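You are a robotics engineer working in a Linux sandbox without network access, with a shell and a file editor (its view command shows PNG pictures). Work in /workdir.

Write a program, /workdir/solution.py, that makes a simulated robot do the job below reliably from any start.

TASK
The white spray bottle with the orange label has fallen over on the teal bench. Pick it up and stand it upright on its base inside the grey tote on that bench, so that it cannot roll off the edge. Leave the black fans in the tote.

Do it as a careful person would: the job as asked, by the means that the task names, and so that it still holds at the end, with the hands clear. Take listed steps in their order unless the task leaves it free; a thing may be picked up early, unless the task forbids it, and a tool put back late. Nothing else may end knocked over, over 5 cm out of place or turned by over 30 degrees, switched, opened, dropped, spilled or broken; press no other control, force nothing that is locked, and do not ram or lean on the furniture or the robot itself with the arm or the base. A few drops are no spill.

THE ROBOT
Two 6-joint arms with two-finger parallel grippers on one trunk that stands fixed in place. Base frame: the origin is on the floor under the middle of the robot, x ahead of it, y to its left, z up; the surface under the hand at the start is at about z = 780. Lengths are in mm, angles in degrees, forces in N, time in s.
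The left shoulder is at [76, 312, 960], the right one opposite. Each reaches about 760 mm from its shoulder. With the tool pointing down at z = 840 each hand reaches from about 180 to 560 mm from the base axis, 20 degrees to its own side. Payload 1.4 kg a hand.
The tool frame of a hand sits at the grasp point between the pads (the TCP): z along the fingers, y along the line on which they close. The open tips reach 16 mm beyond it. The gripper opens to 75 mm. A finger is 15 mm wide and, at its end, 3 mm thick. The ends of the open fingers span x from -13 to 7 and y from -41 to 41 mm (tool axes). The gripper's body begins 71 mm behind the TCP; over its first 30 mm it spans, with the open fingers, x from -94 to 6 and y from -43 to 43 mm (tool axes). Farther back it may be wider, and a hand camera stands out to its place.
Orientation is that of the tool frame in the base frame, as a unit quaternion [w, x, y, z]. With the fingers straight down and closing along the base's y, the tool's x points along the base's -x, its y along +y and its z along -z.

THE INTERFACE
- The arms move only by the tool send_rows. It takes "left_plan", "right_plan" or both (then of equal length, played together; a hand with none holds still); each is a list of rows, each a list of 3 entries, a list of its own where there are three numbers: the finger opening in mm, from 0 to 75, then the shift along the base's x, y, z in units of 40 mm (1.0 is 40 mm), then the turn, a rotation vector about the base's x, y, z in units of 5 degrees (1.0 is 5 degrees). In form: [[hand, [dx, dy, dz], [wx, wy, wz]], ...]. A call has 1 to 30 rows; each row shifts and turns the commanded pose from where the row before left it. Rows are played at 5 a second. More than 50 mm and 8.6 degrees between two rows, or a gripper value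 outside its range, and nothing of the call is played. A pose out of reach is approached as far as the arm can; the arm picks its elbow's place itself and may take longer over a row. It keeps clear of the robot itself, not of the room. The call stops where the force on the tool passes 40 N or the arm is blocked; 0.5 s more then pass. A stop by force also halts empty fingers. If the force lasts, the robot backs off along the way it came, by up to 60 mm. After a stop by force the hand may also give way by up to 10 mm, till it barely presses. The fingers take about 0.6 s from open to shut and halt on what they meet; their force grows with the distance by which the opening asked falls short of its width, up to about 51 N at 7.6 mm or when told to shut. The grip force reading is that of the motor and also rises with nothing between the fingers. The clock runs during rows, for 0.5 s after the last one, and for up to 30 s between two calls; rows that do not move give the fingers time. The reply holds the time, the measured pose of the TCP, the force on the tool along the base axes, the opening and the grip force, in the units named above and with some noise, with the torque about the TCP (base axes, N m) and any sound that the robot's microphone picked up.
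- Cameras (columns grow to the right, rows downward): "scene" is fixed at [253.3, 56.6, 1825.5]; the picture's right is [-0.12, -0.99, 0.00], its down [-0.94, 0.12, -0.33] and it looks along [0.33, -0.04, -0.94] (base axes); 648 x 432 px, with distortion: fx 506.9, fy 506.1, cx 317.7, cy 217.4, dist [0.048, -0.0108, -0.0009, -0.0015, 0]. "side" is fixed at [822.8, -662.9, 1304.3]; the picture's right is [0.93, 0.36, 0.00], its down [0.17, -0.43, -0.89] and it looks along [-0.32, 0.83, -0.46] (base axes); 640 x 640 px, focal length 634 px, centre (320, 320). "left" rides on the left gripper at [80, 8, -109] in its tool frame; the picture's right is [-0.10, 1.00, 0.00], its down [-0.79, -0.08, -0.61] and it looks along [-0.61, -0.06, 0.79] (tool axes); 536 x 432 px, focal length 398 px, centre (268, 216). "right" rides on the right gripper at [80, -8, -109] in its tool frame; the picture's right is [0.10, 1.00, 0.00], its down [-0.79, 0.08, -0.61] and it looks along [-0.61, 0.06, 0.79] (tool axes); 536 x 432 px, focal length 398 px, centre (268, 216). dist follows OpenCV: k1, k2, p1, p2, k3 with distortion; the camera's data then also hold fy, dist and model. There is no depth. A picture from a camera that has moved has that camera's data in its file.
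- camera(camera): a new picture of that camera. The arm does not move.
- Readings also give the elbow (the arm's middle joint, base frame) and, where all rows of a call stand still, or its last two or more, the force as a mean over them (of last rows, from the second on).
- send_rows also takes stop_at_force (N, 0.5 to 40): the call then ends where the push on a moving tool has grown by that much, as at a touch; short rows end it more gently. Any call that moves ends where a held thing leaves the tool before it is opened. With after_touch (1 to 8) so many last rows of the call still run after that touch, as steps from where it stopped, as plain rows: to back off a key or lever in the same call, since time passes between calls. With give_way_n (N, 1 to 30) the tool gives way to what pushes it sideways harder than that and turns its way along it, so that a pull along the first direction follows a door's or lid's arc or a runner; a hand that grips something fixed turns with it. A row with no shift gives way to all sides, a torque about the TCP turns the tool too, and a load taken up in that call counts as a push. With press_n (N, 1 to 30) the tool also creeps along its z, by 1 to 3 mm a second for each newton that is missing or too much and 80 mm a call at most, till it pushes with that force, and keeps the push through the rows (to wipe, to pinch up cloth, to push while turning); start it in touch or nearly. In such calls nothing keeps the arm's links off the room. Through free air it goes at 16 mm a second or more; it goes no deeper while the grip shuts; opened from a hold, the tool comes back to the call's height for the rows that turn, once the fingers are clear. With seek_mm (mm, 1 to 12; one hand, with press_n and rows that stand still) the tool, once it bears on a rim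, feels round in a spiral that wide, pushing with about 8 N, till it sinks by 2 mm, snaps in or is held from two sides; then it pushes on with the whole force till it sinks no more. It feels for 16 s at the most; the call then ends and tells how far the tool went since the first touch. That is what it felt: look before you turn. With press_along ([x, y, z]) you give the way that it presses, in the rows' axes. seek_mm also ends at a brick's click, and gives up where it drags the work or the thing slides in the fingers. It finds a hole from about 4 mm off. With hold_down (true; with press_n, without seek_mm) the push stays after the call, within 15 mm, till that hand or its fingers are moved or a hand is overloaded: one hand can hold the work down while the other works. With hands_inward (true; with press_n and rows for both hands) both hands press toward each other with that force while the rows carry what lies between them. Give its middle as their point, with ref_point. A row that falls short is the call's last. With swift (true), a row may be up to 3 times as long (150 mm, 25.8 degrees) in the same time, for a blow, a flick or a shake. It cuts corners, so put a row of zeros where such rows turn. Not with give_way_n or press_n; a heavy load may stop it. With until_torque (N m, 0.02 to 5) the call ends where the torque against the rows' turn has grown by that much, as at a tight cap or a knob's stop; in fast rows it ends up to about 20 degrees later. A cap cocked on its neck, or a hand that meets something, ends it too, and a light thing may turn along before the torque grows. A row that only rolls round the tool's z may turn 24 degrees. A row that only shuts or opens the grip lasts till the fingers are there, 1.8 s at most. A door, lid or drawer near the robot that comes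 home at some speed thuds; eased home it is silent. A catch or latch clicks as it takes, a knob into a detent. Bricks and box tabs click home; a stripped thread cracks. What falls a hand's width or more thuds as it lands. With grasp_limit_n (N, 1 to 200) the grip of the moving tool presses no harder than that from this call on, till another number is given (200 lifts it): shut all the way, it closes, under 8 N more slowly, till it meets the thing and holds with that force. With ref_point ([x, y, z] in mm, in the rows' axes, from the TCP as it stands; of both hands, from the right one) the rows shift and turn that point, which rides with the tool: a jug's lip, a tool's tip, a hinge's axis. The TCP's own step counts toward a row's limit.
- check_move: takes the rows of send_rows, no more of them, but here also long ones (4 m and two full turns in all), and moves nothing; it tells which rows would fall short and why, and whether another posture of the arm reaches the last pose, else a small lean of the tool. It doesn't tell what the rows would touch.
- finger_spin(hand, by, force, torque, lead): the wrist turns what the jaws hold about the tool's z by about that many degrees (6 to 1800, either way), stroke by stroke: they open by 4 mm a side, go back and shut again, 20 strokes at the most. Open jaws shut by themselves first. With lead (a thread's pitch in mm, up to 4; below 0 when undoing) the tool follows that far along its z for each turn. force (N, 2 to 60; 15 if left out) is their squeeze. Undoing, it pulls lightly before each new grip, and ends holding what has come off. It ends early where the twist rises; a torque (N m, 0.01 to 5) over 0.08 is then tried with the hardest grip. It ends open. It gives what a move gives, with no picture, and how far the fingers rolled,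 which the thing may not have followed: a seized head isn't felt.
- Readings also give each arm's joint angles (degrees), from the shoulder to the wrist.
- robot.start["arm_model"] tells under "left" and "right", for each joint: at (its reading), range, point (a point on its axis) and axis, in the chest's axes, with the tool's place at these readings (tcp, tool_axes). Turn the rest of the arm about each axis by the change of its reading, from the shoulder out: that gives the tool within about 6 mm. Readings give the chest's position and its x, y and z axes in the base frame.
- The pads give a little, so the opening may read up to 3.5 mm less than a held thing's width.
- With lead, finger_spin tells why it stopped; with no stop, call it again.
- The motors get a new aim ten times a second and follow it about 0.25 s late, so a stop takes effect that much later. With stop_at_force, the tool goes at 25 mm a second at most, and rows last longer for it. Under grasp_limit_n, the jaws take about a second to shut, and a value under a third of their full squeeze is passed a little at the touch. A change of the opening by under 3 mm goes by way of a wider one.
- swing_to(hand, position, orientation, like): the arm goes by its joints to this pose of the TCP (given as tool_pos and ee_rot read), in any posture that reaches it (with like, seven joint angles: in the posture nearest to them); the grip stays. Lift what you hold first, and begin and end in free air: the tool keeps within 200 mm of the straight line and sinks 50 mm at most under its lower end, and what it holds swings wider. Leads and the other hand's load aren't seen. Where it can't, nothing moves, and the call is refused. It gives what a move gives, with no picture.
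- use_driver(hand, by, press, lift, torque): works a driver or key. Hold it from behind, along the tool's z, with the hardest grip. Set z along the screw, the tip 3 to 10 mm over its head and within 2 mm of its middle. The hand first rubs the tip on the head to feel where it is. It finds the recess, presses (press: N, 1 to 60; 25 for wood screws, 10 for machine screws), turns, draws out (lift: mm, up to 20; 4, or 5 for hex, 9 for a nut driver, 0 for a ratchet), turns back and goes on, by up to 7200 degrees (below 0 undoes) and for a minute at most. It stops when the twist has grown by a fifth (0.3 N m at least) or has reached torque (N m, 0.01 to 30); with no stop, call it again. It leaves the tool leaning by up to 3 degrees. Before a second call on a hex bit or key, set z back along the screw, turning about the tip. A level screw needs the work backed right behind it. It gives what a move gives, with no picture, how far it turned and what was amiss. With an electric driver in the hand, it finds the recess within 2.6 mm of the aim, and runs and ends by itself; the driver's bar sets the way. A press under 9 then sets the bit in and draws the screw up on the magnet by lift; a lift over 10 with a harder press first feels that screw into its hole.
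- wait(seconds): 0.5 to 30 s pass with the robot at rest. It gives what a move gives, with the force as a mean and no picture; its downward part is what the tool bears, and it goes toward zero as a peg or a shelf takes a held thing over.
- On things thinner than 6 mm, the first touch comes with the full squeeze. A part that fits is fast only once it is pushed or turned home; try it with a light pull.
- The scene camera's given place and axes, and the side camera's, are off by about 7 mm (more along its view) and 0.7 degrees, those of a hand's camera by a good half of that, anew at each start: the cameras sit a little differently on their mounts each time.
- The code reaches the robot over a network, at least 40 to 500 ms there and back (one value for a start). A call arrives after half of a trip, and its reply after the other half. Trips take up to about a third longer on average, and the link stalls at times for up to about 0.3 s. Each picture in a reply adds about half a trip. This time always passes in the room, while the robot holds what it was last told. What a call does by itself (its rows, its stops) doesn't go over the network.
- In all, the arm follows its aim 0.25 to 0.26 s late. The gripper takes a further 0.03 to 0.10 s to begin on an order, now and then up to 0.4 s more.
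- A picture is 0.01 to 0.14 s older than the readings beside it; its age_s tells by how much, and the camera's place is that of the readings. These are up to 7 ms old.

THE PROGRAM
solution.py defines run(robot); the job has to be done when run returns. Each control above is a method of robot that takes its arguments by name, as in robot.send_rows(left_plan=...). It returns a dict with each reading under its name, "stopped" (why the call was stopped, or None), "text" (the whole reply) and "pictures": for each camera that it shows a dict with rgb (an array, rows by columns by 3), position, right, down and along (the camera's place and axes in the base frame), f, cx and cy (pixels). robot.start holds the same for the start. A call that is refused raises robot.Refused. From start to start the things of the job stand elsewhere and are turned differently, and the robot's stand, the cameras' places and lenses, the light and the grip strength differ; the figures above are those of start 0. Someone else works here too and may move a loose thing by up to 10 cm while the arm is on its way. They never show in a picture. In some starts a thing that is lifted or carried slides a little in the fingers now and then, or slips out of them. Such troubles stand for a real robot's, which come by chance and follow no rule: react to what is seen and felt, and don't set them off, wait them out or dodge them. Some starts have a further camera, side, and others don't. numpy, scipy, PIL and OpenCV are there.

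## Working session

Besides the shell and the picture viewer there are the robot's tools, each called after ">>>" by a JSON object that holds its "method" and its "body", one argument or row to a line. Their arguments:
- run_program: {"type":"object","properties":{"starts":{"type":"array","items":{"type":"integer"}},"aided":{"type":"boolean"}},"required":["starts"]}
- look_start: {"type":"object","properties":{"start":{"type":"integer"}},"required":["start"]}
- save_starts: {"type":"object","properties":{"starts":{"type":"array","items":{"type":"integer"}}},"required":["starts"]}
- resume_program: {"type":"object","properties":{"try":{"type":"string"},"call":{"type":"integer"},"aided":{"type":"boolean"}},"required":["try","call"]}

Start 0 reads:
t: 0.0
left_tool_pos: [247.1, 476.0, 1027.7]
left_ee_rot: [-0.002, -0.003, 1.0, 0.007]
left_wrist_force: [0.0, 0.4, 0.2]
left_ft_torque: [0.0, 0.01, -0.02]
left_finger_gap: 75.1
left_grasp_force: 0.2
left_joint angles: [-36.8, 4.6, 0.0, 89.0, 86.1, 90.7, -36.6]
left_elbow: [92.0, 327.1, 1222.5]
right_tool_pos: [256.7, -91.4, 1029.3]
right_ee_rot: [0.0, -0.002, 1.0, -0.004]
right_wrist_force: [0.4, -0.1, 0.1]
right_ft_torque: [-0.01, 0.0, -0.03]
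right_finger_gap: 75.1
right_grasp_force: 0.1
right_joint angles: [41.1, 11.6, 0.0, 80.5, 88.2, 90.3, 40.9]
right_elbow: [116.3, -250.6, 1217.1]
chest position: [-0.2, 0.2, 959.9]
chest axes: [[1.0, 0.0, 0.0], [0.0, 1.0, 0.0], [0.0, 0.0, 1.0]]
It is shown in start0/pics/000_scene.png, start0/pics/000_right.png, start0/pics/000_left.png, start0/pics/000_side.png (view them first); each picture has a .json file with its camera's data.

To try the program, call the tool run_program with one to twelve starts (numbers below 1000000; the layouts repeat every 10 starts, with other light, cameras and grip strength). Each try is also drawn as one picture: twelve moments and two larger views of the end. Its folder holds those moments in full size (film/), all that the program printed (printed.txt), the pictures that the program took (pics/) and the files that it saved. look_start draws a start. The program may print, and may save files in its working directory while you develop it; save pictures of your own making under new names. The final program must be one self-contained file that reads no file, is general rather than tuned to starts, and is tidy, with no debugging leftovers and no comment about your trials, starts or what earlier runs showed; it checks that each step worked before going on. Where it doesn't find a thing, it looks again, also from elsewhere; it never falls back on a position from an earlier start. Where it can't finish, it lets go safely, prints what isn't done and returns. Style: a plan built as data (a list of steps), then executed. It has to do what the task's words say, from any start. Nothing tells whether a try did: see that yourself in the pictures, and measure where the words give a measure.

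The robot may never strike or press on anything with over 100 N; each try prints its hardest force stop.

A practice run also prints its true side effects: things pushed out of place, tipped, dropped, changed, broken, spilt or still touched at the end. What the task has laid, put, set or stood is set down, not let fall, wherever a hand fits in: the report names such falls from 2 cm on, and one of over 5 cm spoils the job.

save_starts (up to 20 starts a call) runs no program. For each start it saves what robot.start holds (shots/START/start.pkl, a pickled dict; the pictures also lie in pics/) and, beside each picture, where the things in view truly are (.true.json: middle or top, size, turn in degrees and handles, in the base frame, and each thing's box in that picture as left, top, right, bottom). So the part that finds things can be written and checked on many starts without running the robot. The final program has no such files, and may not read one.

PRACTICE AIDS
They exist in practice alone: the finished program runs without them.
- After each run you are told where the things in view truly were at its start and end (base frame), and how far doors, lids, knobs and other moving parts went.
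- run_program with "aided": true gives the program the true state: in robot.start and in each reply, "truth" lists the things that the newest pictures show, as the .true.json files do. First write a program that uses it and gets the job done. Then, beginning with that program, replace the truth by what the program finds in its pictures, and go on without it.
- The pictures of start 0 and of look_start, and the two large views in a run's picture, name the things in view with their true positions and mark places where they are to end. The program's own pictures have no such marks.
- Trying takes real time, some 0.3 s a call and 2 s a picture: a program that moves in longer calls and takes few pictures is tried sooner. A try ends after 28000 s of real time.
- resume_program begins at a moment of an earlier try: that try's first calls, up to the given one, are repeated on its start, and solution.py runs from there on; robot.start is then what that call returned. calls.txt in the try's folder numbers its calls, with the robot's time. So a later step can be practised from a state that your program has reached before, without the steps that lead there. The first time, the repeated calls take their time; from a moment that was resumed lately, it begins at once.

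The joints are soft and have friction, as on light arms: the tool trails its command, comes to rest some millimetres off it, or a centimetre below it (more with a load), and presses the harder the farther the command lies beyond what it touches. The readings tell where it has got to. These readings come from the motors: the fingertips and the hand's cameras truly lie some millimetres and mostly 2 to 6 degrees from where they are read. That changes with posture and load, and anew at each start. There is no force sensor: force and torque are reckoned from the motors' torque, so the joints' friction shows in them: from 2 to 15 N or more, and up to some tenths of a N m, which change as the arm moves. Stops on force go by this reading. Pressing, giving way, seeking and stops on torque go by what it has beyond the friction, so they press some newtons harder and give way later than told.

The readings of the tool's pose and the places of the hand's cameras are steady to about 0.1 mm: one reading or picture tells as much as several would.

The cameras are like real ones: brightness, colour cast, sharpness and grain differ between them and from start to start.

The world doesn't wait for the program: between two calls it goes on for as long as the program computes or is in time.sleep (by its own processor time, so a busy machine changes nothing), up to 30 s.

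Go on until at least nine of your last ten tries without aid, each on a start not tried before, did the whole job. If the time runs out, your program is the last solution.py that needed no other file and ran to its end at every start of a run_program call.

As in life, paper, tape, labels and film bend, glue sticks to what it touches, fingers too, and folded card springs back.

```bash
cd /workdir; ls -laR . | head -60; for f in start0/pics/*.json; do echo $f; cat $f; echo; done; nproc; python3 -V; pip list 2>/dev/null | head -60
```

```text
.:
total 16
drwxr-xr-x  4 agent agent 4096 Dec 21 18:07 .
drwxr-xr-x 22 root  root  4096 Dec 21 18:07 ..
drwxr-xr-x  2 agent agent 4096 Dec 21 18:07 pics
drwxr-xr-x  3 agent agent 4096 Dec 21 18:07 start0

./pics:
total 8
drwxr-xr-x 2 agent agent 4096 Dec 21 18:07 .
drwxr-xr-x 4 agent agent 4096 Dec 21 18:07 ..

./start0:
total 12
drwxr-xr-x 3 agent agent 4096 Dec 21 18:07 .
drwxr-xr-x 4 agent agent 4096 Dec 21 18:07 ..
drwxr-xr-x 2 agent agent 4096 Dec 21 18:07 pics

./start0/pics:
total 1280
drwxr-xr-x 2 agent agent   4096 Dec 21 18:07 .
drwxr-xr-x 3 agent agent   4096 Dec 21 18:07 ..
-rw-r--r-- 1 agent agent    196 Jan  1  1970 000_left.json
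-rw-r--r-- 1 agent agent 234560 Jan  1  1970 000_left.png
-rw-r--r-- 1 agent agent    195 Jan  1  1970 000_right.json
-rw-r--r-- 1 agent agent 222040 Jan  1  1970 000_right.png
-rw-r--r-- 1 agent agent    275 Jan  1  1970 000_scene.json
-rw-r--r-- 1 agent agent 316308 Jan  1  1970 000_scene.png
-rw-r--r-- 1 agent agent    195 Jan  1  1970 000_side.json
-rw-r--r-- 1 agent agent 500622 Jan  1  1970 000_side.png
start0/pics/000_left.json
{"position": [167.2, 481.9, 1136.3], "right": [0.0929, 0.9956, 0.0138], "down": [0.7887, -0.082, 0.6092], "along": [0.6077, -0.0457, -0.7929], "f": 398.4, "cx": 268.0, "cy": 216.0, "age_s": 0.047}
start0/pics/000_right.json
{"position": [176.7, -98.8, 1138.8], "right": [-0.1005, 0.9949, -0.008], "down": [0.7864, 0.0844, 0.612], "along": [0.6095, 0.0552, -0.7909], "f": 398.4, "cx": 268.0, "cy": 216.0, "age_s": 0.043}
start0/pics/000_scene.json
{"position": [253.3, 56.6, 1825.5], "right": [-0.1233, -0.9924, 0.0], "down": [-0.9361, 0.1163, -0.3318], "along": [0.3293, -0.0409, -0.9433], "f": 506.9, "cx": 317.7, "cy": 217.4, "fy": 506.1, "dist": [0.048, -0.0108, -0.0009, -0.0015, 0], "model": "radial", "age_s": 0.077}
start0/pics/000_side.json
{"position": [822.8, -662.9, 1304.3], "right": [0.933, 0.3598, 0.0], "down": [0.1656, -0.4294, -0.8878], "along": [-0.3194, 0.8284, -0.4602], "f": 633.5, "cx": 320.0, "cy": 320.0, "age_s": 0.075}
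2
Python 3.13.15
```

View /workdir/start0/pics/000_scene.png

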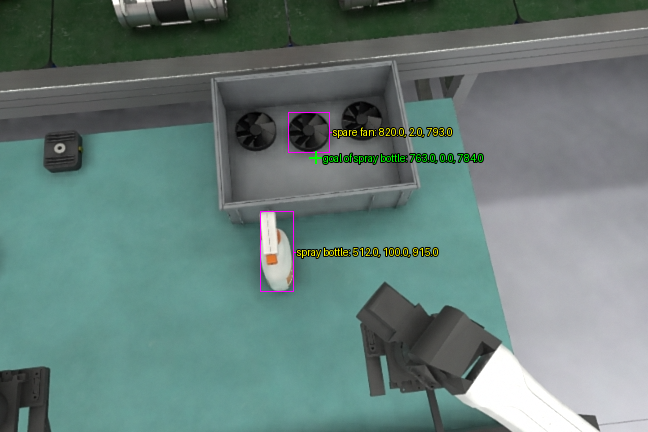

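View /workdir/start0/pics/000_right.png

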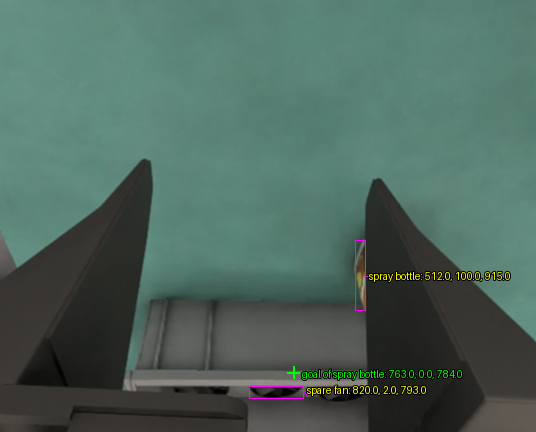

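View /workdir/start0/pics/000_left.png

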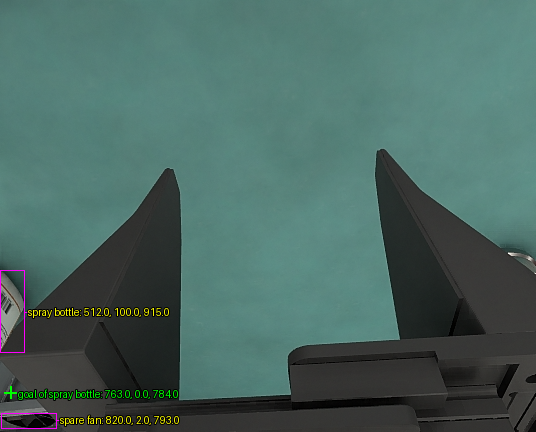

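View /workdir/start0/pics/000_side.png

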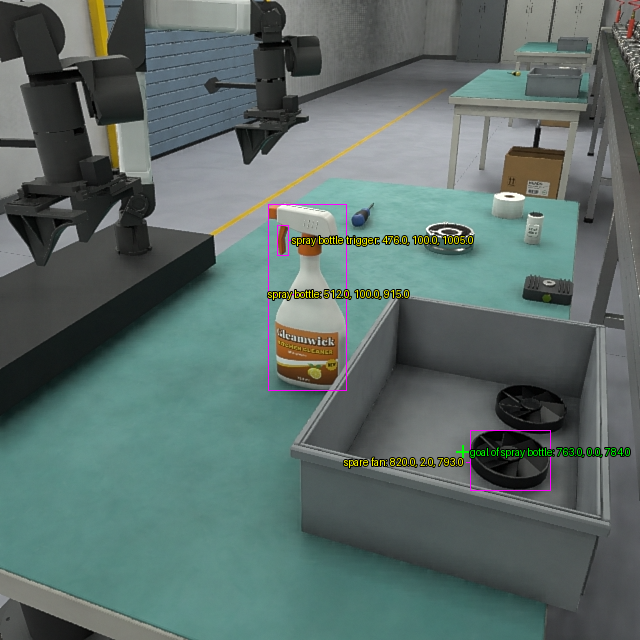

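>>> {"method": "save_starts", "body": {
  "starts": [0,1,2,3,4,5,6,7,8,9,10,11,12,13,14,15,16,17,18,19]
}}

```text
shots/0: start.pkl, pics/000_scene.true.json, pics/000_right.true.json, pics/000_left.true.json, pics/000_side.true.json
shots/1: start.pkl, pics/000_scene.true.json, pics/000_right.true.json, pics/000_left.true.json, pics/000_side.true.json
shots/2: start.pkl, pics/000_scene.true.json, pics/000_right.true.json, pics/000_left.true.json, pics/000_side.true.json
shots/3: start.pkl, pics/000_scene.true.json, pics/000_right.true.json, pics/000_left.true.json, pics/000_side.true.json
shots/4: start.pkl, pics/000_scene.true.json, pics/000_right.true.json, pics/000_left.true.json, pics/000_side.true.json
shots/5: start.pkl, pics/000_scene.true.json, pics/000_right.true.json, pics/000_left.true.json, pics/000_side.true.json
shots/6: start.pkl, pics/000_scene.true.json, pics/000_right.true.json, pics/000_left.true.json, pics/000_side.true.json
shots/7: start.pkl, pics/000_scene.true.json, pics/000_right.true.json, pics/000_left.true.json, pics/000_side.true.json
start 8: the simulator could not run this start; take another
start 9: the simulator could not run this start; take another
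shots/10: start.pkl, pics/000_scene.true.json, pics/000_right.true.json, pics/000_left.true.json, pics/000_side.true.json
shots/11: start.pkl, pics/000_scene.true.json, pics/000_right.true.json, pics/000_left.true.json, pics/000_side.true.json
shots/12: start.pkl, pics/000_scene.true.json, pics/000_right.true.json, pics/000_left.true.json, pics/000_side.true.json
shots/13: start.pkl, pics/000_scene.true.json, pics/000_right.true.json, pics/000_left.true.json, pics/000_side.true.json
shots/14: start.pkl, pics/000_scene.true.json, pics/000_right.true.json, pics/000_left.true.json, pics/000_side.true.json
shots/15: start.pkl, pics/000_scene.true.json, pics/000_right.true.json, pics/000_left.true.json, pics/000_side.true.json
shots/16: start.pkl, pics/000_scene.true.json, pics/000_right.true.json, pics/000_left.true.json, pics/000_side.true.json
shots/17: start.pkl, pics/000_scene.true.json, pics/000_right.true.json, pics/000_left.true.json, pics/000_side.true.json
start 18: the simulator could not run this start; take another
start 19: the simulator could not run this start; take another
```

```bash
cd /workdir; ls -R shots/0 shots/1; for s in 0 1 2 3 4 5 6 7 10 11; do echo == $s; cat shots/$s/pics/000_scene.true.json; echo; done; python3 -c "
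import pickle,pprint
d=pickle.load(open('shots/1/start.pkl','rb'))
for k,v in d.items():
    if k=='pictures':
        for c,p in v.items(): print(c,{a:(b if a!='rgb' else b.shape) for a,b in p.items()})
    else: print(k); pprint.pprint(v,width=200)
"
```

```text
shots/0:
pics
start.pkl

shots/0/pics:
000_left.json
000_left.png
000_left.true.json
000_right.json
000_right.png
000_right.true.json
000_scene.json
000_scene.png
000_scene.true.json
000_side.json
000_side.png
000_side.true.json

shots/1:
pics
start.pkl

shots/1/pics:
000_left.json
000_left.png
000_left.true.json
000_right.json
000_right.png
000_right.true.json
000_scene.json
000_scene.png
000_scene.true.json
000_side.json
000_side.png
000_side.true.json
== 0
{"time_s": 0.0, "things": [{"name": "spray bottle", "centre": [512.0, 100.0, 915.0], "size": [111.0, 58.0, 270.0], "yaw": 0.0, "tilt": 0, "foot_top_z": [780.0, 1050.0], "box": [260, 211, 293, 291]}, {"name": "grey fan tote 3", "top": [763.0, 0.0, 784.0], "size": [268.0, 368.0], "yaw": 0.0}, {"name": "spare fan", "centre": [820.0, 2.0, 793.0], "size": [94.0, 94.0, 18.0], "yaw": 45.0, "tilt": 0, "foot_top_z": [784.0, 802.0], "box": [288, 112, 329, 152]}, {"name": "spray bottle trigger", "centre": [476.0, 100.0, 1005.0], "handles": [[469.0, 100.0, 1000.0]], "moves": "turns", "axis": [0.0, -1.0, 0.0], "pivot": [480.0, 100.0, 1028.0], "now": -0.0, "shut_open": [0.0, 20.0]}]}
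== 1
{"time_s": 0.0, "things": [{"name": "spray bottle", "centre": [340.0, 204.0, 833.0], "size": [111.0, 58.0, 270.0], "yaw": -78.0, "tilt": 89, "foot_top_z": [772.0, 895.0], "box": [180, 214, 274, 348]}, {"name": "grey fan tote 3", "top": [730.0, 43.0, 784.0], "size": [268.0, 368.0], "yaw": 0.0}, {"name": "spare fan", "centre": [787.0, 45.0, 793.0], "size": [94.0, 94.0, 18.0], "yaw": 45.0, "tilt": 0, "foot_top_z": [784.0, 802.0], "box": [379, 135, 422, 175]}, {"name": "spray bottle trigger", "centre": [249.0, 207.0, 799.0], "handles": [[254.0, 208.0, 792.0]], "moves": "turns", "axis": [0.01, -0.99, -0.11], "pivot": [226.0, 207.0, 804.0], "now": -0.0, "shut_open": [0.0, 20.0]}]}
== 2
{"time_s": 0.0, "things": [{"name": "spray bottle", "centre": [512.0, 150.0, 915.0], "size": [111.0, 58.0, 270.0], "yaw": 0.0, "tilt": 0, "foot_top_z": [780.0, 1050.0], "box": [182, 199, 234, 274]}, {"name": "grey fan tote 3", "top": [745.0, 50.0, 784.0], "size": [268.0, 368.0], "yaw": 0.0}, {"name": "spare fan", "centre": [802.0, 52.0, 793.0], "size": [94.0, 94.0, 18.0], "yaw": 45.0, "tilt": 0, "foot_top_z": [784.0, 802.0], "box": [242, 95, 286, 139]}, {"name": "spray bottle trigger", "centre": [476.0, 150.0, 1005.0], "handles": [[469.0, 150.0, 1000.0]], "moves": "turns", "axis": [0.0, -1.0, 0.0], "pivot": [480.0, 150.0, 1028.0], "now": -0.0, "shut_open": [0.0, 20.0], "box": [197, 246, 204, 252]}]}
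== 3
{"time_s": 0.0, "things": [{"name": "spray bottle", "centre": [562.0, 200.0, 915.0], "size": [111.0, 58.0, 270.0], "yaw": 0.0, "tilt": 0, "foot_top_z": [780.0, 1050.0], "box": [182, 121, 270, 218]}, {"name": "grey fan tote 3", "top": [730.0, -56.0, 784.0], "size": [268.0, 368.0], "yaw": 0.0}, {"name": "spare fan", "centre": [787.0, -54.0, 793.0], "size": [94.0, 94.0, 18.0], "yaw": 45.0, "tilt": 0, "foot_top_z": [784.0, 802.0], "box": [402, 198, 457, 251]}, {"name": "spray bottle trigger", "centre": [526.0, 200.0, 1005.0], "handles": [[519.0, 200.0, 1000.0]], "moves": "turns", "axis": [0.0, -1.0, 0.0], "pivot": [530.0, 200.0, 1028.0], "now": -0.0, "shut_open": [0.0, 20.0], "box": [196, 165, 208, 176]}, {"name": "grey fan tote 3", "centre": [730.0, -56.0, 840.0], "size": [400.0, 300.0, 120.0], "yaw": 90.0, "tilt": 0, "foot_top_z": [780.0, 900.0], "box": [264, 87, 575, 396]}, {"name": "spare fan", "centre": [801.0, -179.0, 793.0], "size": [94.0, 94.0, 18.0], "yaw": 26.0, "tilt": 0, "foot_top_z": [784.0, 802.0], "box": [456, 246, 513, 301]}]}
== 4
{"time_s": 0.0, "things": [{"name": "spray bottle", "centre": [352.0, 197.0, 833.0], "size": [111.0, 58.0, 270.0], "yaw": -77.0, "tilt": 89, "foot_top_z": [772.0, 895.0], "box": [300, 234, 407, 372]}, {"name": "grey fan tote 3", "top": [730.0, 264.0, 784.0], "size": [268.0, 368.0], "yaw": 0.0}, {"name": "spare fan", "centre": [787.0, 266.0, 793.0], "size": [94.0, 94.0, 18.0], "yaw": 45.0, "tilt": 0, "foot_top_z": [784.0, 802.0], "box": [174, 131, 223, 177]}, {"name": "spray bottle trigger", "centre": [261.0, 200.0, 799.0], "handles": [[266.0, 201.0, 792.0]], "moves": "turns", "axis": [0.01, -0.99, -0.11], "pivot": [238.0, 200.0, 804.0], "now": -0.0, "shut_open": [0.0, 20.0], "box": [370, 338, 384, 358]}]}
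== 5
{"time_s": 0.0, "things": [{"name": "spray bottle", "centre": [612.0, 150.0, 915.0], "size": [111.0, 58.0, 270.0], "yaw": 0.0, "tilt": 0, "foot_top_z": [780.0, 1050.0], "box": [331, 148, 392, 206]}, {"name": "grey fan tote 3", "top": [780.0, -114.0, 784.0], "size": [268.0, 368.0], "yaw": 0.0}, {"name": "spare fan", "centre": [837.0, -112.0, 793.0], "size": [94.0, 94.0, 18.0], "yaw": 45.0, "tilt": 0, "foot_top_z": [784.0, 802.0], "box": [487, 253, 540, 303]}, {"name": "spray bottle trigger", "centre": [576.0, 150.0, 1005.0], "handles": [[569.0, 150.0, 1000.0]], "moves": "turns", "axis": [0.0, -1.0, 0.0], "pivot": [580.0, 150.0, 1028.0], "now": -0.0, "shut_open": [0.0, 20.0]}]}
== 6
{"time_s": 0.0, "things": [{"name": "spray bottle", "centre": [397.0, 199.0, 833.0], "size": [111.0, 58.0, 270.0], "yaw": -77.0, "tilt": 89, "foot_top_z": [772.0, 895.0], "box": [318, 174, 387, 245]}, {"name": "grey fan tote 3", "top": [780.0, 153.0, 784.0], "size": [268.0, 368.0], "yaw": 0.0}, {"name": "spare fan", "centre": [837.0, 155.0, 793.0], "size": [94.0, 94.0, 18.0], "yaw": 45.0, "tilt": 0, "foot_top_z": [784.0, 802.0], "box": [200, 287, 240, 327]}, {"name": "spray bottle trigger", "centre": [305.0, 202.0, 799.0], "handles": [[310.0, 203.0, 792.0]], "moves": "turns", "axis": [0.01, -0.99, -0.11], "pivot": [283.0, 201.0, 804.0], "now": -0.0, "shut_open": [0.0, 20.0]}]}
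== 7
{"time_s": 0.0, "things": [{"name": "spray bottle", "centre": [754.0, 185.0, 868.0], "size": [111.0, 58.0, 270.0], "yaw": -85.0, "tilt": 64, "foot_top_z": [779.0, 956.0], "box": [246, 76, 306, 199]}, {"name": "grey fan tote 3", "top": [708.0, 50.0, 784.0], "size": [268.0, 368.0], "yaw": 0.0}, {"name": "spare fan", "centre": [765.0, 51.0, 793.0], "size": [94.0, 94.0, 18.0], "yaw": 46.0, "tilt": 0, "foot_top_z": [784.0, 802.0], "box": [314, 146, 353, 184]}]}
== 10
{"time_s": 0.0, "things": [{"name": "spray bottle", "centre": [512.0, 100.0, 915.0], "size": [111.0, 58.0, 270.0], "yaw": 0.0, "tilt": 0, "foot_top_z": [780.0, 1050.0], "box": [293, 216, 320, 275]}, {"name": "grey fan tote 3", "top": [763.0, 0.0, 784.0], "size": [268.0, 368.0], "yaw": 0.0}, {"name": "spare fan", "centre": [820.0, 2.0, 793.0], "size": [94.0, 94.0, 18.0], "yaw": 45.0, "tilt": 0, "foot_top_z": [784.0, 802.0], "box": [324, 107, 363, 146]}, {"name": "spray bottle trigger", "centre": [476.0, 100.0, 1005.0], "handles": [[469.0, 100.0, 1000.0]], "moves": "turns", "axis": [0.0, -1.0, 0.0], "pivot": [480.0, 100.0, 1028.0], "now": -0.0, "shut_open": [0.0, 20.0]}]}
== 11
{"time_s": 0.0, "things": [{"name": "spray bottle", "centre": [340.0, 204.0, 833.0], "size": [111.0, 58.0, 270.0], "yaw": -78.0, "tilt": 89, "foot_top_z": [772.0, 895.0], "box": [186, 198, 288, 317]}, {"name": "grey fan tote 3", "top": [730.0, 43.0, 784.0], "size": [268.0, 368.0], "yaw": 0.0}, {"name": "spare fan", "centre": [787.0, 45.0, 793.0], "size": [94.0, 94.0, 18.0], "yaw": 45.0, "tilt": 0, "foot_top_z": [784.0, 802.0], "box": [400, 137, 442, 177]}, {"name": "spray bottle trigger", "centre": [249.0, 207.0, 799.0], "handles": [[254.0, 208.0, 792.0]], "moves": "turns", "axis": [0.01, -0.99, -0.11], "pivot": [226.0, 207.0, 804.0], "now":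 -0.0, "shut_open": [0.0, 20.0]}]}
stopped
None
text
('t: 0.0\n'
 'left_tool_pos: [326.7, 221.5, 1029.5]\n'
 'left_ee_rot: [0.003, 0.002, 1.0, 0.002]\n'
 'left_wrist_force: [0.0, -0.1, 0.2]\n'
 'left_ft_torque: [0.02, -0.05, 0.0]\n'
 'left_finger_gap: 75.2\n'
 'left_grasp_force: 0.1\n'
 'left_joint angles: [14.4, 11.4, 0.0, 80.6, 87.6, 90.3, 14.1]\n'
 'left_elbow: [130.1, 281.4, 1220.7]\n'
 'right_tool_pos: [399.7, -301.4, 884.9]\n'
 'right_ee_rot: [0.005, -0.003, 1.0, -0.003]\n'
 'right_wrist_force: [0.3, 0.8, -0.4]\n'
 'right_ft_torque: [0.01, 0.0, 0.01]\n'
 'right_finger_gap: 75.0\n'
 'right_grasp_force: 0.2\n'
 'right_joint angles: [0.0, 26.7, 0.0, 93.2, 59.5, 90.3, -0.3]\n'
 'right_elbow: [198.6, -301.0, 1197.9]\n'
 'chest position: [-0.1, -0.1, 960.0]\n'
 'chest axes: [[1.0, 0.0, 0.0], [0.0, 1.0, 0.0], [0.0, 0.0, 1.0]]')
t
0.0
left_tool_pos
[326.7, 221.5, 1029.5]
left_ee_rot
[0.003, 0.002, 1.0, 0.002]
left_wrist_force
[0.0, -0.1, 0.2]
left_ft_torque
[0.02, -0.05, 0.0]
left_finger_gap
75.2
left_grasp_force
0.1
left_joint angles
[14.4, 11.4, 0.0, 80.6, 87.6, 90.3, 14.1]
left_elbow
[130.1, 281.4, 1220.7]
right_tool_pos
[399.7, -301.4, 884.9]
right_ee_rot
[0.005, -0.003, 1.0, -0.003]
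right_wrist_force
[0.3, 0.8, -0.4]
right_ft_torque
[0.01, 0.0, 0.01]
right_finger_gap
75.0
right_grasp_force
0.2
right_joint angles
[0.0, 26.7, 0.0, 93.2, 59.5, 90.3, -0.3]
right_elbow
[198.6, -301.0, 1197.9]
chest position
[-0.1, -0.1, 960.0]
chest axes
[[1.0, 0.0, 0.0], [0.0, 1.0, 0.0], [0.0, 0.0, 1.0]]
scene {'position': array([ 163.3, -112.9, 1838.9]), 'right': array([ 0.5025, -0.8646,  0.    ]), 'down': array([-0.7896, -0.4589, -0.4074]), 'along': array([ 0.3522,  0.2047, -0.9132]), 'f': 542.9, 'cx': 317.7, 'cy': 217.4, 'fy': 542.0, 'dist': array([ 0.048 , -0.0108, -0.0009, -0.0015,  0.    ]), 'model': 'radial', 'age_s': 0.075, 'rgb': (432, 648, 3)}
right {'position': array([ 318.5, -309. ,  993.4]), 'right': array([-0.1019,  0.9948, -0.0047]), 'down': array([0.7806, 0.0829, 0.6195]), 'along': array([ 0.6167,  0.0594, -0.785 ]), 'f': 398.4, 'cx': 268.0, 'cy': 216.0, 'age_s': 0.099, 'rgb': (432, 536, 3)}
left {'position': array([ 245.6,  229.1, 1137.3]), 'right': array([0.1021, 0.9948, 0.0056]), 'down': array([ 0.7826, -0.0838,  0.6169]), 'along': array([ 0.6141, -0.0585, -0.787 ]), 'f': 398.4, 'cx': 268.0, 'cy': 216.0, 'age_s': 0.099, 'rgb': (432, 536, 3)}
side {'position': array([1168.4, -617.1, 1242.9]), 'right': array([0.719, 0.695, 0.   ]), 'down': array([ 0.2211, -0.2288, -0.948 ]), 'along': array([-0.6589,  0.6817, -0.3182]), 'f': 647.0, 'cx': 320.0, 'cy': 320.0, 'age_s': 0.086, 'rgb': (640, 640, 3)}
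arm_model
{'left': {'at': [14.36, 11.4, 0.0, 80.62, 87.64, 90.26, 14.15],
          'axis': [[0.0, 0.0, -1.0], [0.2479, 0.9688, 0.0], [0.0, 0.0, 0.0], [0.2479, 0.9688, 0.0], [0.2479, 0.9688, 0.0], [0.9688, -0.2479, 0.006], [-0.0069, -0.0028, 1.0]],
          'point': [[60.0, 300.0, -40.9], [79.4, 295.0, 0.0], [79.4, 295.0, 0.0], [129.9, 282.1, 258.8], [369.2, 220.9, 310.1], [407.9, 211.0, 236.4], [369.8, 220.9, 200.8]],
          'range': [[-148.0, 173.0], [-88.0, 118.0], [0.0, 0.0], [2.0, 175.0], [-88.0, 88.0], [2.0, 178.0], [-118.0, 118.0]],
          'slides': [False, False, False, False, False, False, False],
          'tcp': [326.7, 221.4, 69.5],
          'tool_axes': [[-1.0, 0.0036, -0.0069], [0.0036, 1.0, 0.0029], [0.0069, 0.0028, -1.0]]},
 'right': {'at': [-0.04, 26.75, 0.0, 93.17, 59.49, 90.31, -0.32],
           'axis': [[0.0, 0.0, 1.0], [0.0007, 1.0, 0.0], [0.0, 0.0, 0.0], [0.0007, 1.0, 0.0], [0.0007, 1.0, 0.0], [-0.9999, 0.0007, -0.0103], [0.0103, -0.0055, -0.9999]],
           'point': [[60.0, -300.0, -40.9], [80.0, -300.0, 0.0], [80.0, -300.0, 0.0], [198.8, -300.1, 235.8], [441.1, -300.2, 165.6], [481.3, -300.3, 92.0], [442.2, -300.5, 56.3]],
           'range': [[-148.0, 173.0], [-88.0, 118.0], [0.0, 0.0], [2.0, 175.0], [-88.0, 88.0], [2.0, 178.0], [-118.0, 118.0]],
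           'slides': [False, False, False, False, False, False, False],
           'tcp': [399.6, -301.4, -75.2],
           'tool_axes': [[-0.9999, -0.0049, -0.0103], [-0.0048, 1.0, -0.0056], [0.0103, -0.0055, -0.9999]]}}
```

```bash
cd /workdir; mkdir -p dev; cat > dev/mont.py <<'E'
import sys
from PIL import Image, ImageDraw
def mont(files,out,cols,scale=1.0):
    ims=[Image.open(f).convert('RGB') for f in files]
    w=int(max(i.width for i in ims)*scale);h=int(max(i.height for i in ims)*scale)
    rows=(len(ims)+cols-1)//cols
    M=Image.new('RGB',(w*cols,h*rows))
    for k,(i,f) in enumerate(zip(ims,files)):
        i=i.resize((int(i.width*scale),int(i.height*scale)),Image.LANCZOS)
        ImageDraw.Draw(i).text((3,3),f[-40:],fill=(255,255,0))
        M.paste(i,((k%cols)*w,(k//cols)*h))
    M.save(out)
if __name__=='__main__':
    mont(sys.argv[4:],sys.argv[1],int(sys.argv[2]),float(sys.argv[3]))
E
python3 dev/mont.py dev/a.png 3 1 shots/{0,1,2,3,4,5,6,7,10}/pics/000_scene.png; python3 dev/mont.py dev/b.png 4 0.75 shots/{0,1,2,3,4,5,6,7}/pics/000_side.png
```

```text
(no output)
```

View /workdir/dev/a.png

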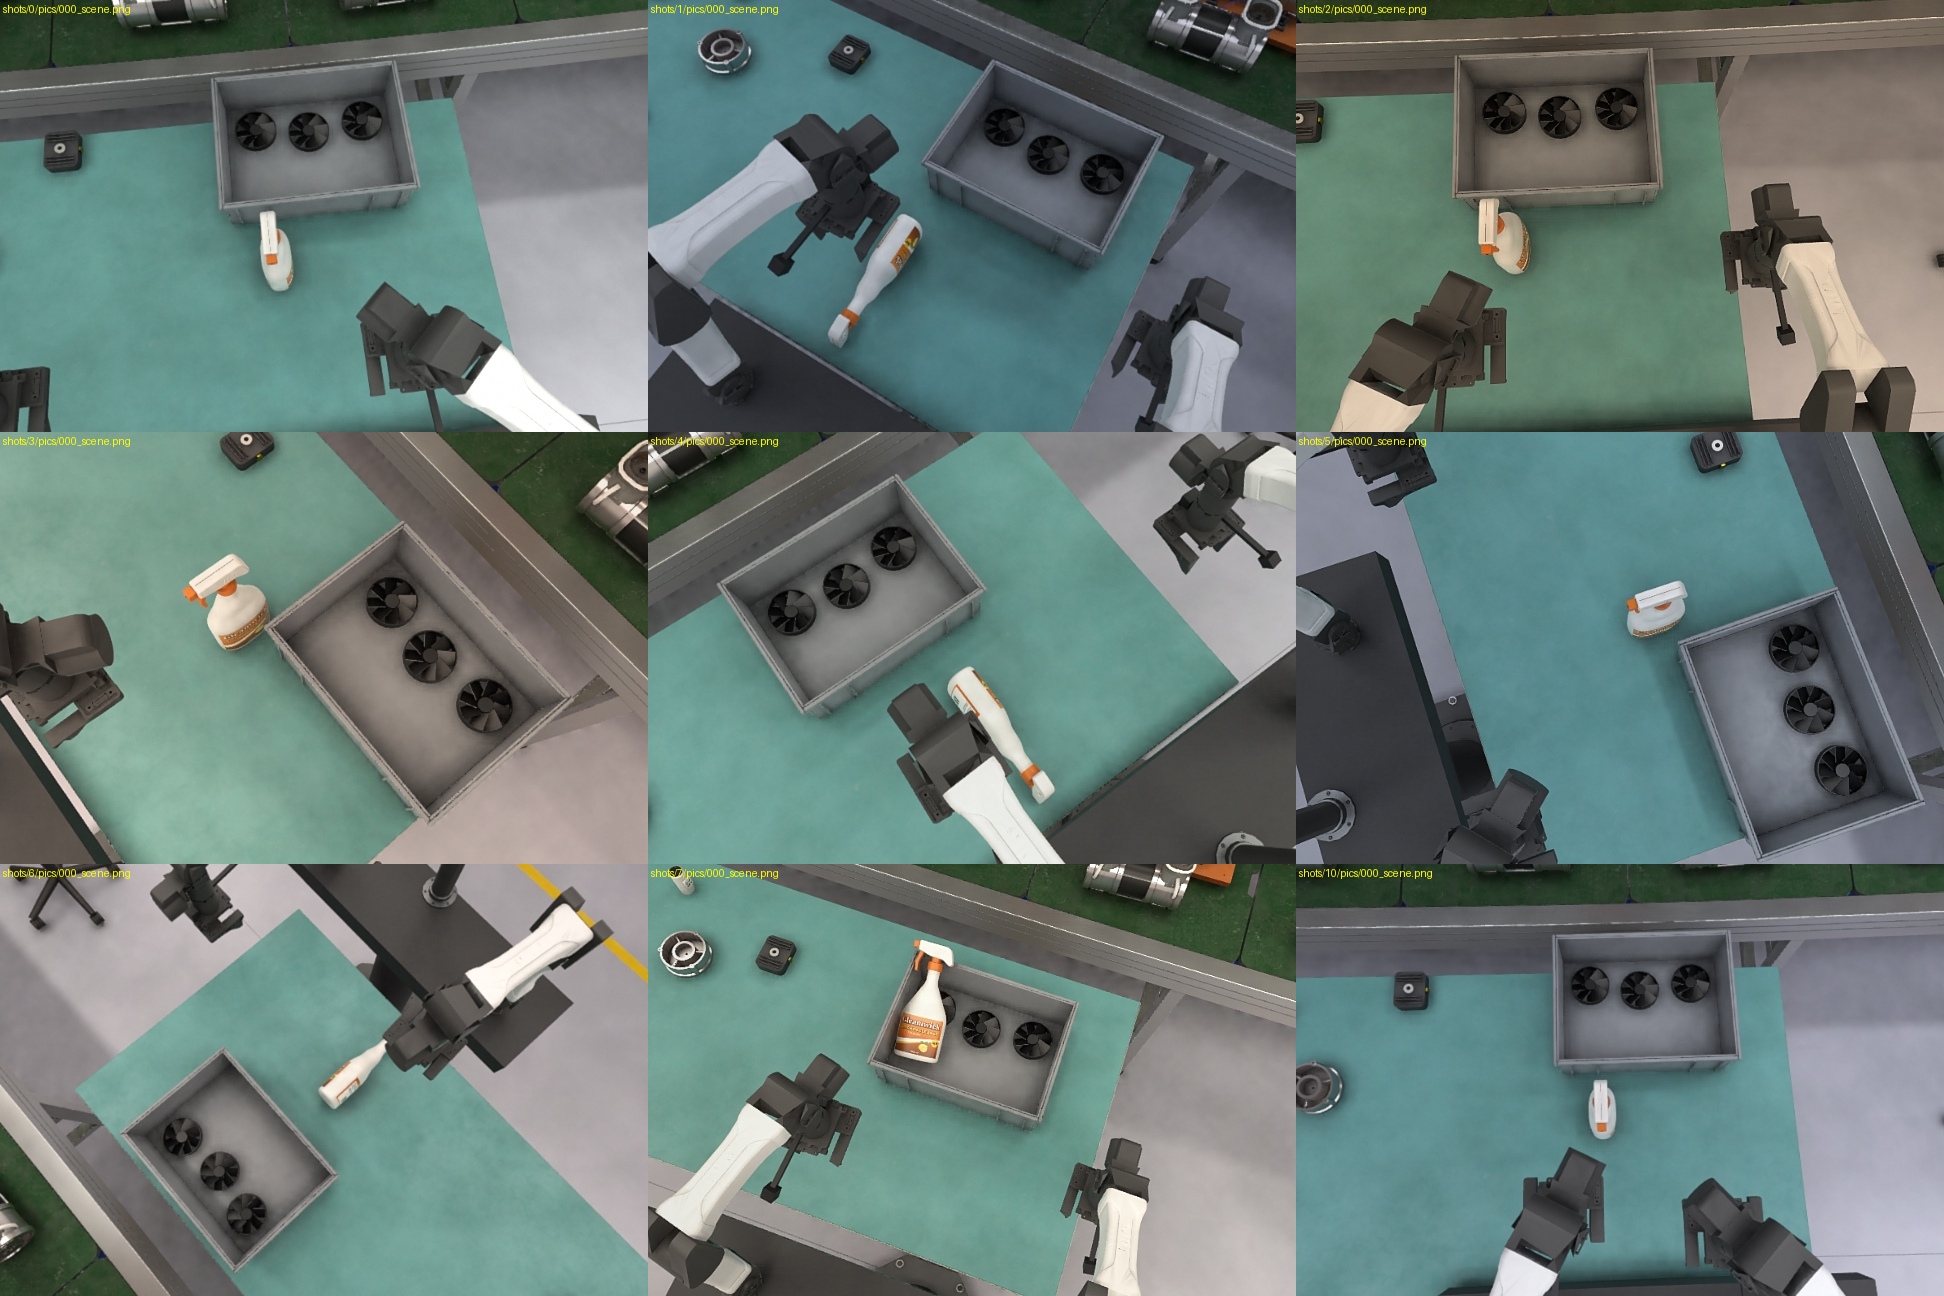

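View /workdir/dev/b.png

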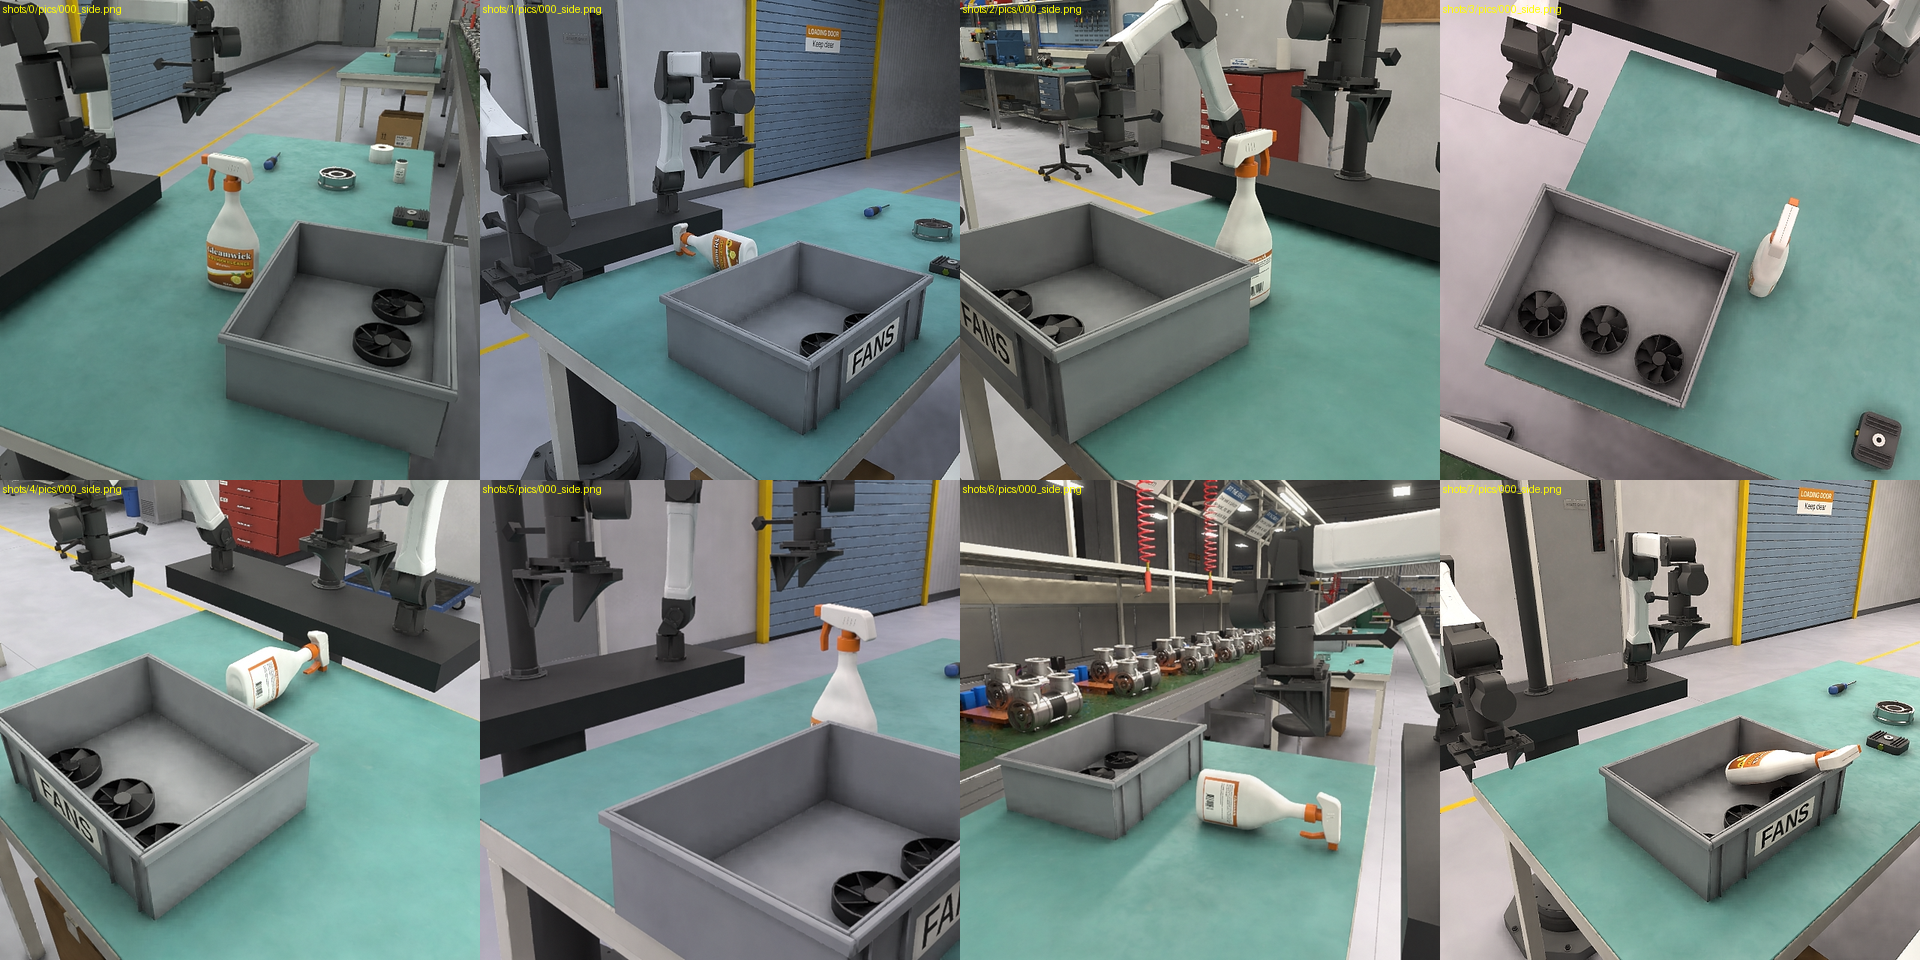

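>>> {"method": "save_starts", "body": {
  "starts": [28,29,108,109,1008,1009,21,27,37,47,101,104,106,107,500003,500005,777771,777777,999998,999999]
}}

```text
start 28: the simulator could not run this start; take another
start 29: the simulator could not run this start; take another
start 108: the simulator could not run this start; take another
start 109: the simulator could not run this start; take another
start 1008: the simulator could not run this start; take another
start 1009: the simulator could not run this start; take another
shots/21: start.pkl, pics/000_scene.true.json, pics/000_right.true.json, pics/000_left.true.json, pics/000_side.true.json
shots/27: start.pkl, pics/000_scene.true.json, pics/000_right.true.json, pics/000_left.true.json, pics/000_side.true.json
shots/37: start.pkl, pics/000_scene.true.json, pics/000_right.true.json, pics/000_left.true.json, pics/000_side.true.json
shots/47: start.pkl, pics/000_scene.true.json, pics/000_right.true.json, pics/000_left.true.json, pics/000_side.true.json
shots/101: start.pkl, pics/000_scene.true.json, pics/000_right.true.json, pics/000_left.true.json, pics/000_side.true.json
shots/104: start.pkl, pics/000_scene.true.json, pics/000_right.true.json, pics/000_left.true.json, pics/000_side.true.json
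shots/106: start.pkl, pics/000_scene.true.json, pics/000_right.true.json, pics/000_left.true.json, pics/000_side.true.json
shots/107: start.pkl, pics/000_scene.true.json, pics/000_right.true.json, pics/000_left.true.json, pics/000_side.true.json
shots/500003: start.pkl, pics/000_scene.true.json, pics/000_right.true.json, pics/000_left.true.json, pics/000_side.true.json
shots/500005: start.pkl, pics/000_scene.true.json, pics/000_right.true.json, pics/000_left.true.json, pics/000_side.true.json
shots/777771: start.pkl, pics/000_scene.true.json, pics/000_right.true.json, pics/000_left.true.json, pics/000_side.true.json
shots/777777: start.pkl, pics/000_scene.true.json, pics/000_right.true.json, pics/000_left.true.json, pics/000_side.true.json
start 999998: the simulator could not run this start; take another
start 999999: the simulator could not run this start; take another
```

```bash
cd /workdir; cat > dev/summ.py <<'E'
import pickle,json,glob,os,numpy as np
ss=sorted([int(os.path.basename(d)) for d in glob.glob('shots/*')],key=lambda s:(s%10,s))
for s in ss:
    d=pickle.load(open(f'shots/{s}/start.pkl','rb'))
    t=json.load(open(f'shots/{s}/pics/000_scene.true.json'))['things']
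    b=[x for x in t if x['name']=='spray bottle']
    to=[x for x in t if 'top' in x]
    P=d['pictures']
    print(s,b and (b[0]['centre'],b[0]['yaw'],b[0]['tilt']),to and to[0]['top'],'L',np.round(d['left_tool_pos']),'R',np.round(d['right_tool_pos']),'sc',P['scene']['position'],P['scene']['f'],'side',P['side']['position'] if 'side' in P else None, d['chest position'])
E
python3 dev/summ.py;  python3 dev/mont.py dev/a.png 3 1 shots/{11,21,101,14,104,16,17,27,37}/pics/000_scene.png; python3 dev/mont.py dev/b.png 4 0.9 shots/{1,4,6,7}/pics/000_left.png shots/{2,3,5,10}/pics/000_left.png shots/{1,4,6,7}/pics/000_right.png
```

```text
0 ([512.0, 100.0, 915.0], 0.0, 0) [763.0, 0.0, 784.0] L [ 247.  476. 1028.] R [ 257.  -91. 1029.] sc [ 253.3   56.6 1825.5] 506.9 side [ 822.8 -662.9 1304.3] [-0.2, 0.2, 959.9]
10 ([512.0, 100.0, 915.0], 0.0, 0) [763.0, 0.0, 784.0] L [ 291.  166. 1030.] R [ 256.  -95. 1030.] sc [ 380.9   93.  1808.3] 451.8 side [1040.5 -653.6 1287.2] [-0.2, 0.2, 959.8]
1 ([340.0, 204.0, 833.0], -78.0, 89) [730.0, 43.0, 784.0] L [ 327.  222. 1030.] R [ 400. -301.  885.] sc [ 163.3 -112.9 1838.9] 542.9 side [1168.4 -617.1 1242.9] [-0.1, -0.1, 960.0]
11 ([340.0, 204.0, 833.0], -78.0, 89) [730.0, 43.0, 784.0] L [ 316.  236. 1031.] R [ 399. -302.  885.] sc [ 166.7 -133.8 1838.4] 526.3 side [ 718.9  818.6 1280.1] [0.1, -0.2, 960.1]
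21 ([340.0, 204.0, 833.0], -78.0, 89) [730.0, 43.0, 784.0] L [ 296.  263. 1030.] R [ 400. -299.  885.] sc [ 251.1  -39.5 1864.4] 457.9 side [ 841.8   13.4 2201.4] [0.2, -0.1, 960.0]
101 ([340.0, 204.0, 833.0], -78.0, 89) [730.0, 43.0, 784.0] L [ 319.  230. 1031.] R [ 400. -300.  885.] sc [ 163.2  -86.6 2208.6] 583.0 side [1190.  -559.3 1298.1] [0.1, 0.0, 960.1]
777771 ([340.0, 204.0, 833.0], -78.0, 89) [730.0, 43.0, 784.0] L [ 283.  178. 1030.] R [ 400. -301.  885.] sc [ 787.1 -145.8 1852.5] 571.0 side [1237.1 -453.3 1350.3] [-0.1, -0.1, 960.0]
2 ([512.0, 150.0, 915.0], 0.0, 0) [745.0, 50.0, 784.0] L [ 279.  180. 1030.] R [ 398. -300.  885.] sc [ 307.2  -32.1 1828.4] 509.9 side [1096.7  657.9 1185.2] [-0.0, -0.1, 960.1]
12 ([512.0, 150.0, 915.0], 0.0, 0) [745.0, 50.0, 784.0] L [ 234.  492. 1026.] R [ 398. -300.  885.] sc [ 224.1  -92.5 1860.2] 463.6 side [1185.9 -576.4 1233.2] [-0.1, -0.0, 959.8]
3 ([562.0, 200.0, 915.0], 0.0, 0) [730.0, -56.0, 784.0] L [ 280.  185. 1030.] R [ 398. -299.  884.] sc [ 476.1 -143.7 1793.1] 583.0 side [ 963.9  160.4 2071.1] [0.2, -0.1, 960.1]
13 ([562.0, 200.0, 915.0], 0.0, 0) [730.0, -56.0, 784.0] L [ 243.  485. 1029.] R [ 398. -299.  885.] sc [ 382.   -82.8 1890.3] 583.0 side [ 675.9  408.9 2228.3] [0.1, -0.0, 960.2]
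500003 ([562.0, 200.0, 915.0], 0.0, 0) [730.0, -56.0, 784.0] L [ 244.  485. 1029.] R [ 253. -101. 1030.] sc [ 618.5 -206.1 2205.1] 567.1 side [ 609.8 -725.2 1334.7] [0.0, 0.1, 959.8]
4 ([352.0, 197.0, 833.0], -77.0, 89) [730.0, 264.0, 784.0] L [ 294.  308. 1031.] R [ 398. -303.  884.] sc [ 257.9  336.5 1898.7] 583.0 side [1072.6  808.8 1333.8] [-0.1, -0.1, 960.0]
14 ([352.0, 197.0, 833.0], -77.0, 89) [730.0, 264.0, 784.0] L [ 293.  352. 1030.] R [ 398. -303.  884.] sc [ 620.1  360.5 1920.1] 410.3 side [ 117.3  920.7 1305.4] [0.1, 0.0, 960.0]
104 ([352.0, 197.0, 833.0], -77.0, 89) [730.0, 264.0, 784.0] L [ 253.  304. 1030.] R [ 398. -303.  885.] sc [ 144.6  145.9 1895.5] 537.5 side [ 229.6 -347.6 2220. ] [-0.1, -0.1, 960.0]
5 ([612.0, 150.0, 915.0], 0.0, 0) [780.0, -114.0, 784.0] L [ 256.  466. 1028.] R [ 251. -106. 1031.] sc [ 487.8    2.8 1918.1] 583.0 side [1131.9 -656.2 1197.3] [-0.2, -0.0, 960.1]
15 ([612.0, 150.0, 915.0], 0.0, 0) [780.0, -114.0, 784.0] L [ 256.  466. 1027.] R [ 254.  -97. 1031.] sc [ 821.6 -160.7 2231.7] 554.3 side [1186.4 -570.9 1307.6] [-0.1, -0.1, 959.9]
500005 ([612.0, 150.0, 915.0], 0.0, 0) [780.0, -114.0, 784.0] L [ 296.  151. 1030.] R [ 397. -303.  884.] sc [ 803.2  -45.6 1783.3] 583.0 side [1078.7 -712.9 1179.7] [0.0, 0.0, 960.0]
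6 ([397.0, 199.0, 833.0], -77.0, 89) [780.0, 153.0, 784.0] L [ 300.  256. 1031.] R [ 399. -301.  885.] sc [ 649.3  290.4 1892.8] 435.7 side [ 207.7  882.4 1206.7] [-0.0, -0.0, 960.0]
16 ([397.0, 199.0, 833.0], -77.0, 89) [780.0, 153.0, 784.0] L [ 305.  249. 1031.] R [ 399. -300.  884.] sc [ 112.6 -109.4 2202.9] 583.0 side [1157.6 1129.8 1317.8] [0.1, -0.0, 960.0]
106 ([397.0, 199.0, 833.0], -77.0, 89) [780.0, 153.0, 784.0] L [ 315.  238. 1031.] R [ 399. -300.  884.] sc [ 881.7  -15.8 1878.5] 583.0 side [1246.4  599.2 1301.5] [-0.1, -0.0, 959.9]
7 ([754.0, 185.0, 868.0], -85.0, 64) [708.0, 50.0, 784.0] L [ 322.  228. 1030.] R [ 397. -300.  884.] sc [ 204.2  -84.3 2097.6] 583.0 side [1211.3 -506.1 1306.7] [-0.1, -0.0, 960.1]
17 ([754.0, 185.0, 868.0], -85.0, 64) [708.0, 50.0, 784.0] L [ 319.  229. 1030.] R [ 396. -303.  884.] sc [ 547.1 -106.6 1815.2] 583.0 side [1170.3   25.2 1601.4] [0.0, -0.2, 959.8]
27 ([754.0, 185.0, 868.0], -85.0, 64) [708.0, 50.0, 784.0] L [ 276.  184. 1030.] R [ 396. -303.  884.] sc [ 100.8  -94.5 2082.7] 583.0 side [1078.7 -642.3 1307.5] [0.0, 0.1, 959.9]
37 ([754.0, 185.0, 868.0], -85.0, 64) [708.0, 50.0, 784.0] L [ 314.  235. 1030.] R [ 396. -300.  885.] sc [ 815.5  141.4 1777.6] 435.3 side [ 306.7  146.6 2122.1] [-0.2, 0.1, 959.9]
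47 ([754.0, 185.0, 868.0], -85.0, 64) [708.0, 50.0, 784.0] L [ 317.  234. 1031.] R [ 396. -301.  885.] sc [ 663.7   14.2 1818. ] 583.0 side [  82.1 1062.6 2020.3] [-0.1, -0.0, 960.1]
107 ([754.0, 185.0, 868.0], -85.0, 64) [708.0, 50.0, 784.0] L [ 324.  222. 1030.] R [ 396. -301.  885.] sc [ 666.1 -127.9 1810.2] 583.0 side [ 406.4 -679.  1951.8] [-0.0, 0.1, 960.1]
777777 ([754.0, 185.0, 868.0], -85.0, 64) [708.0, 50.0, 784.0] L [ 288.  166. 1031.] R [ 397. -300.  885.] sc [ 525.4  -55.8 1827.3] 583.0 side [ 627.6 -678.3 1522.6] [-0.1, 0.2, 960.2]
```

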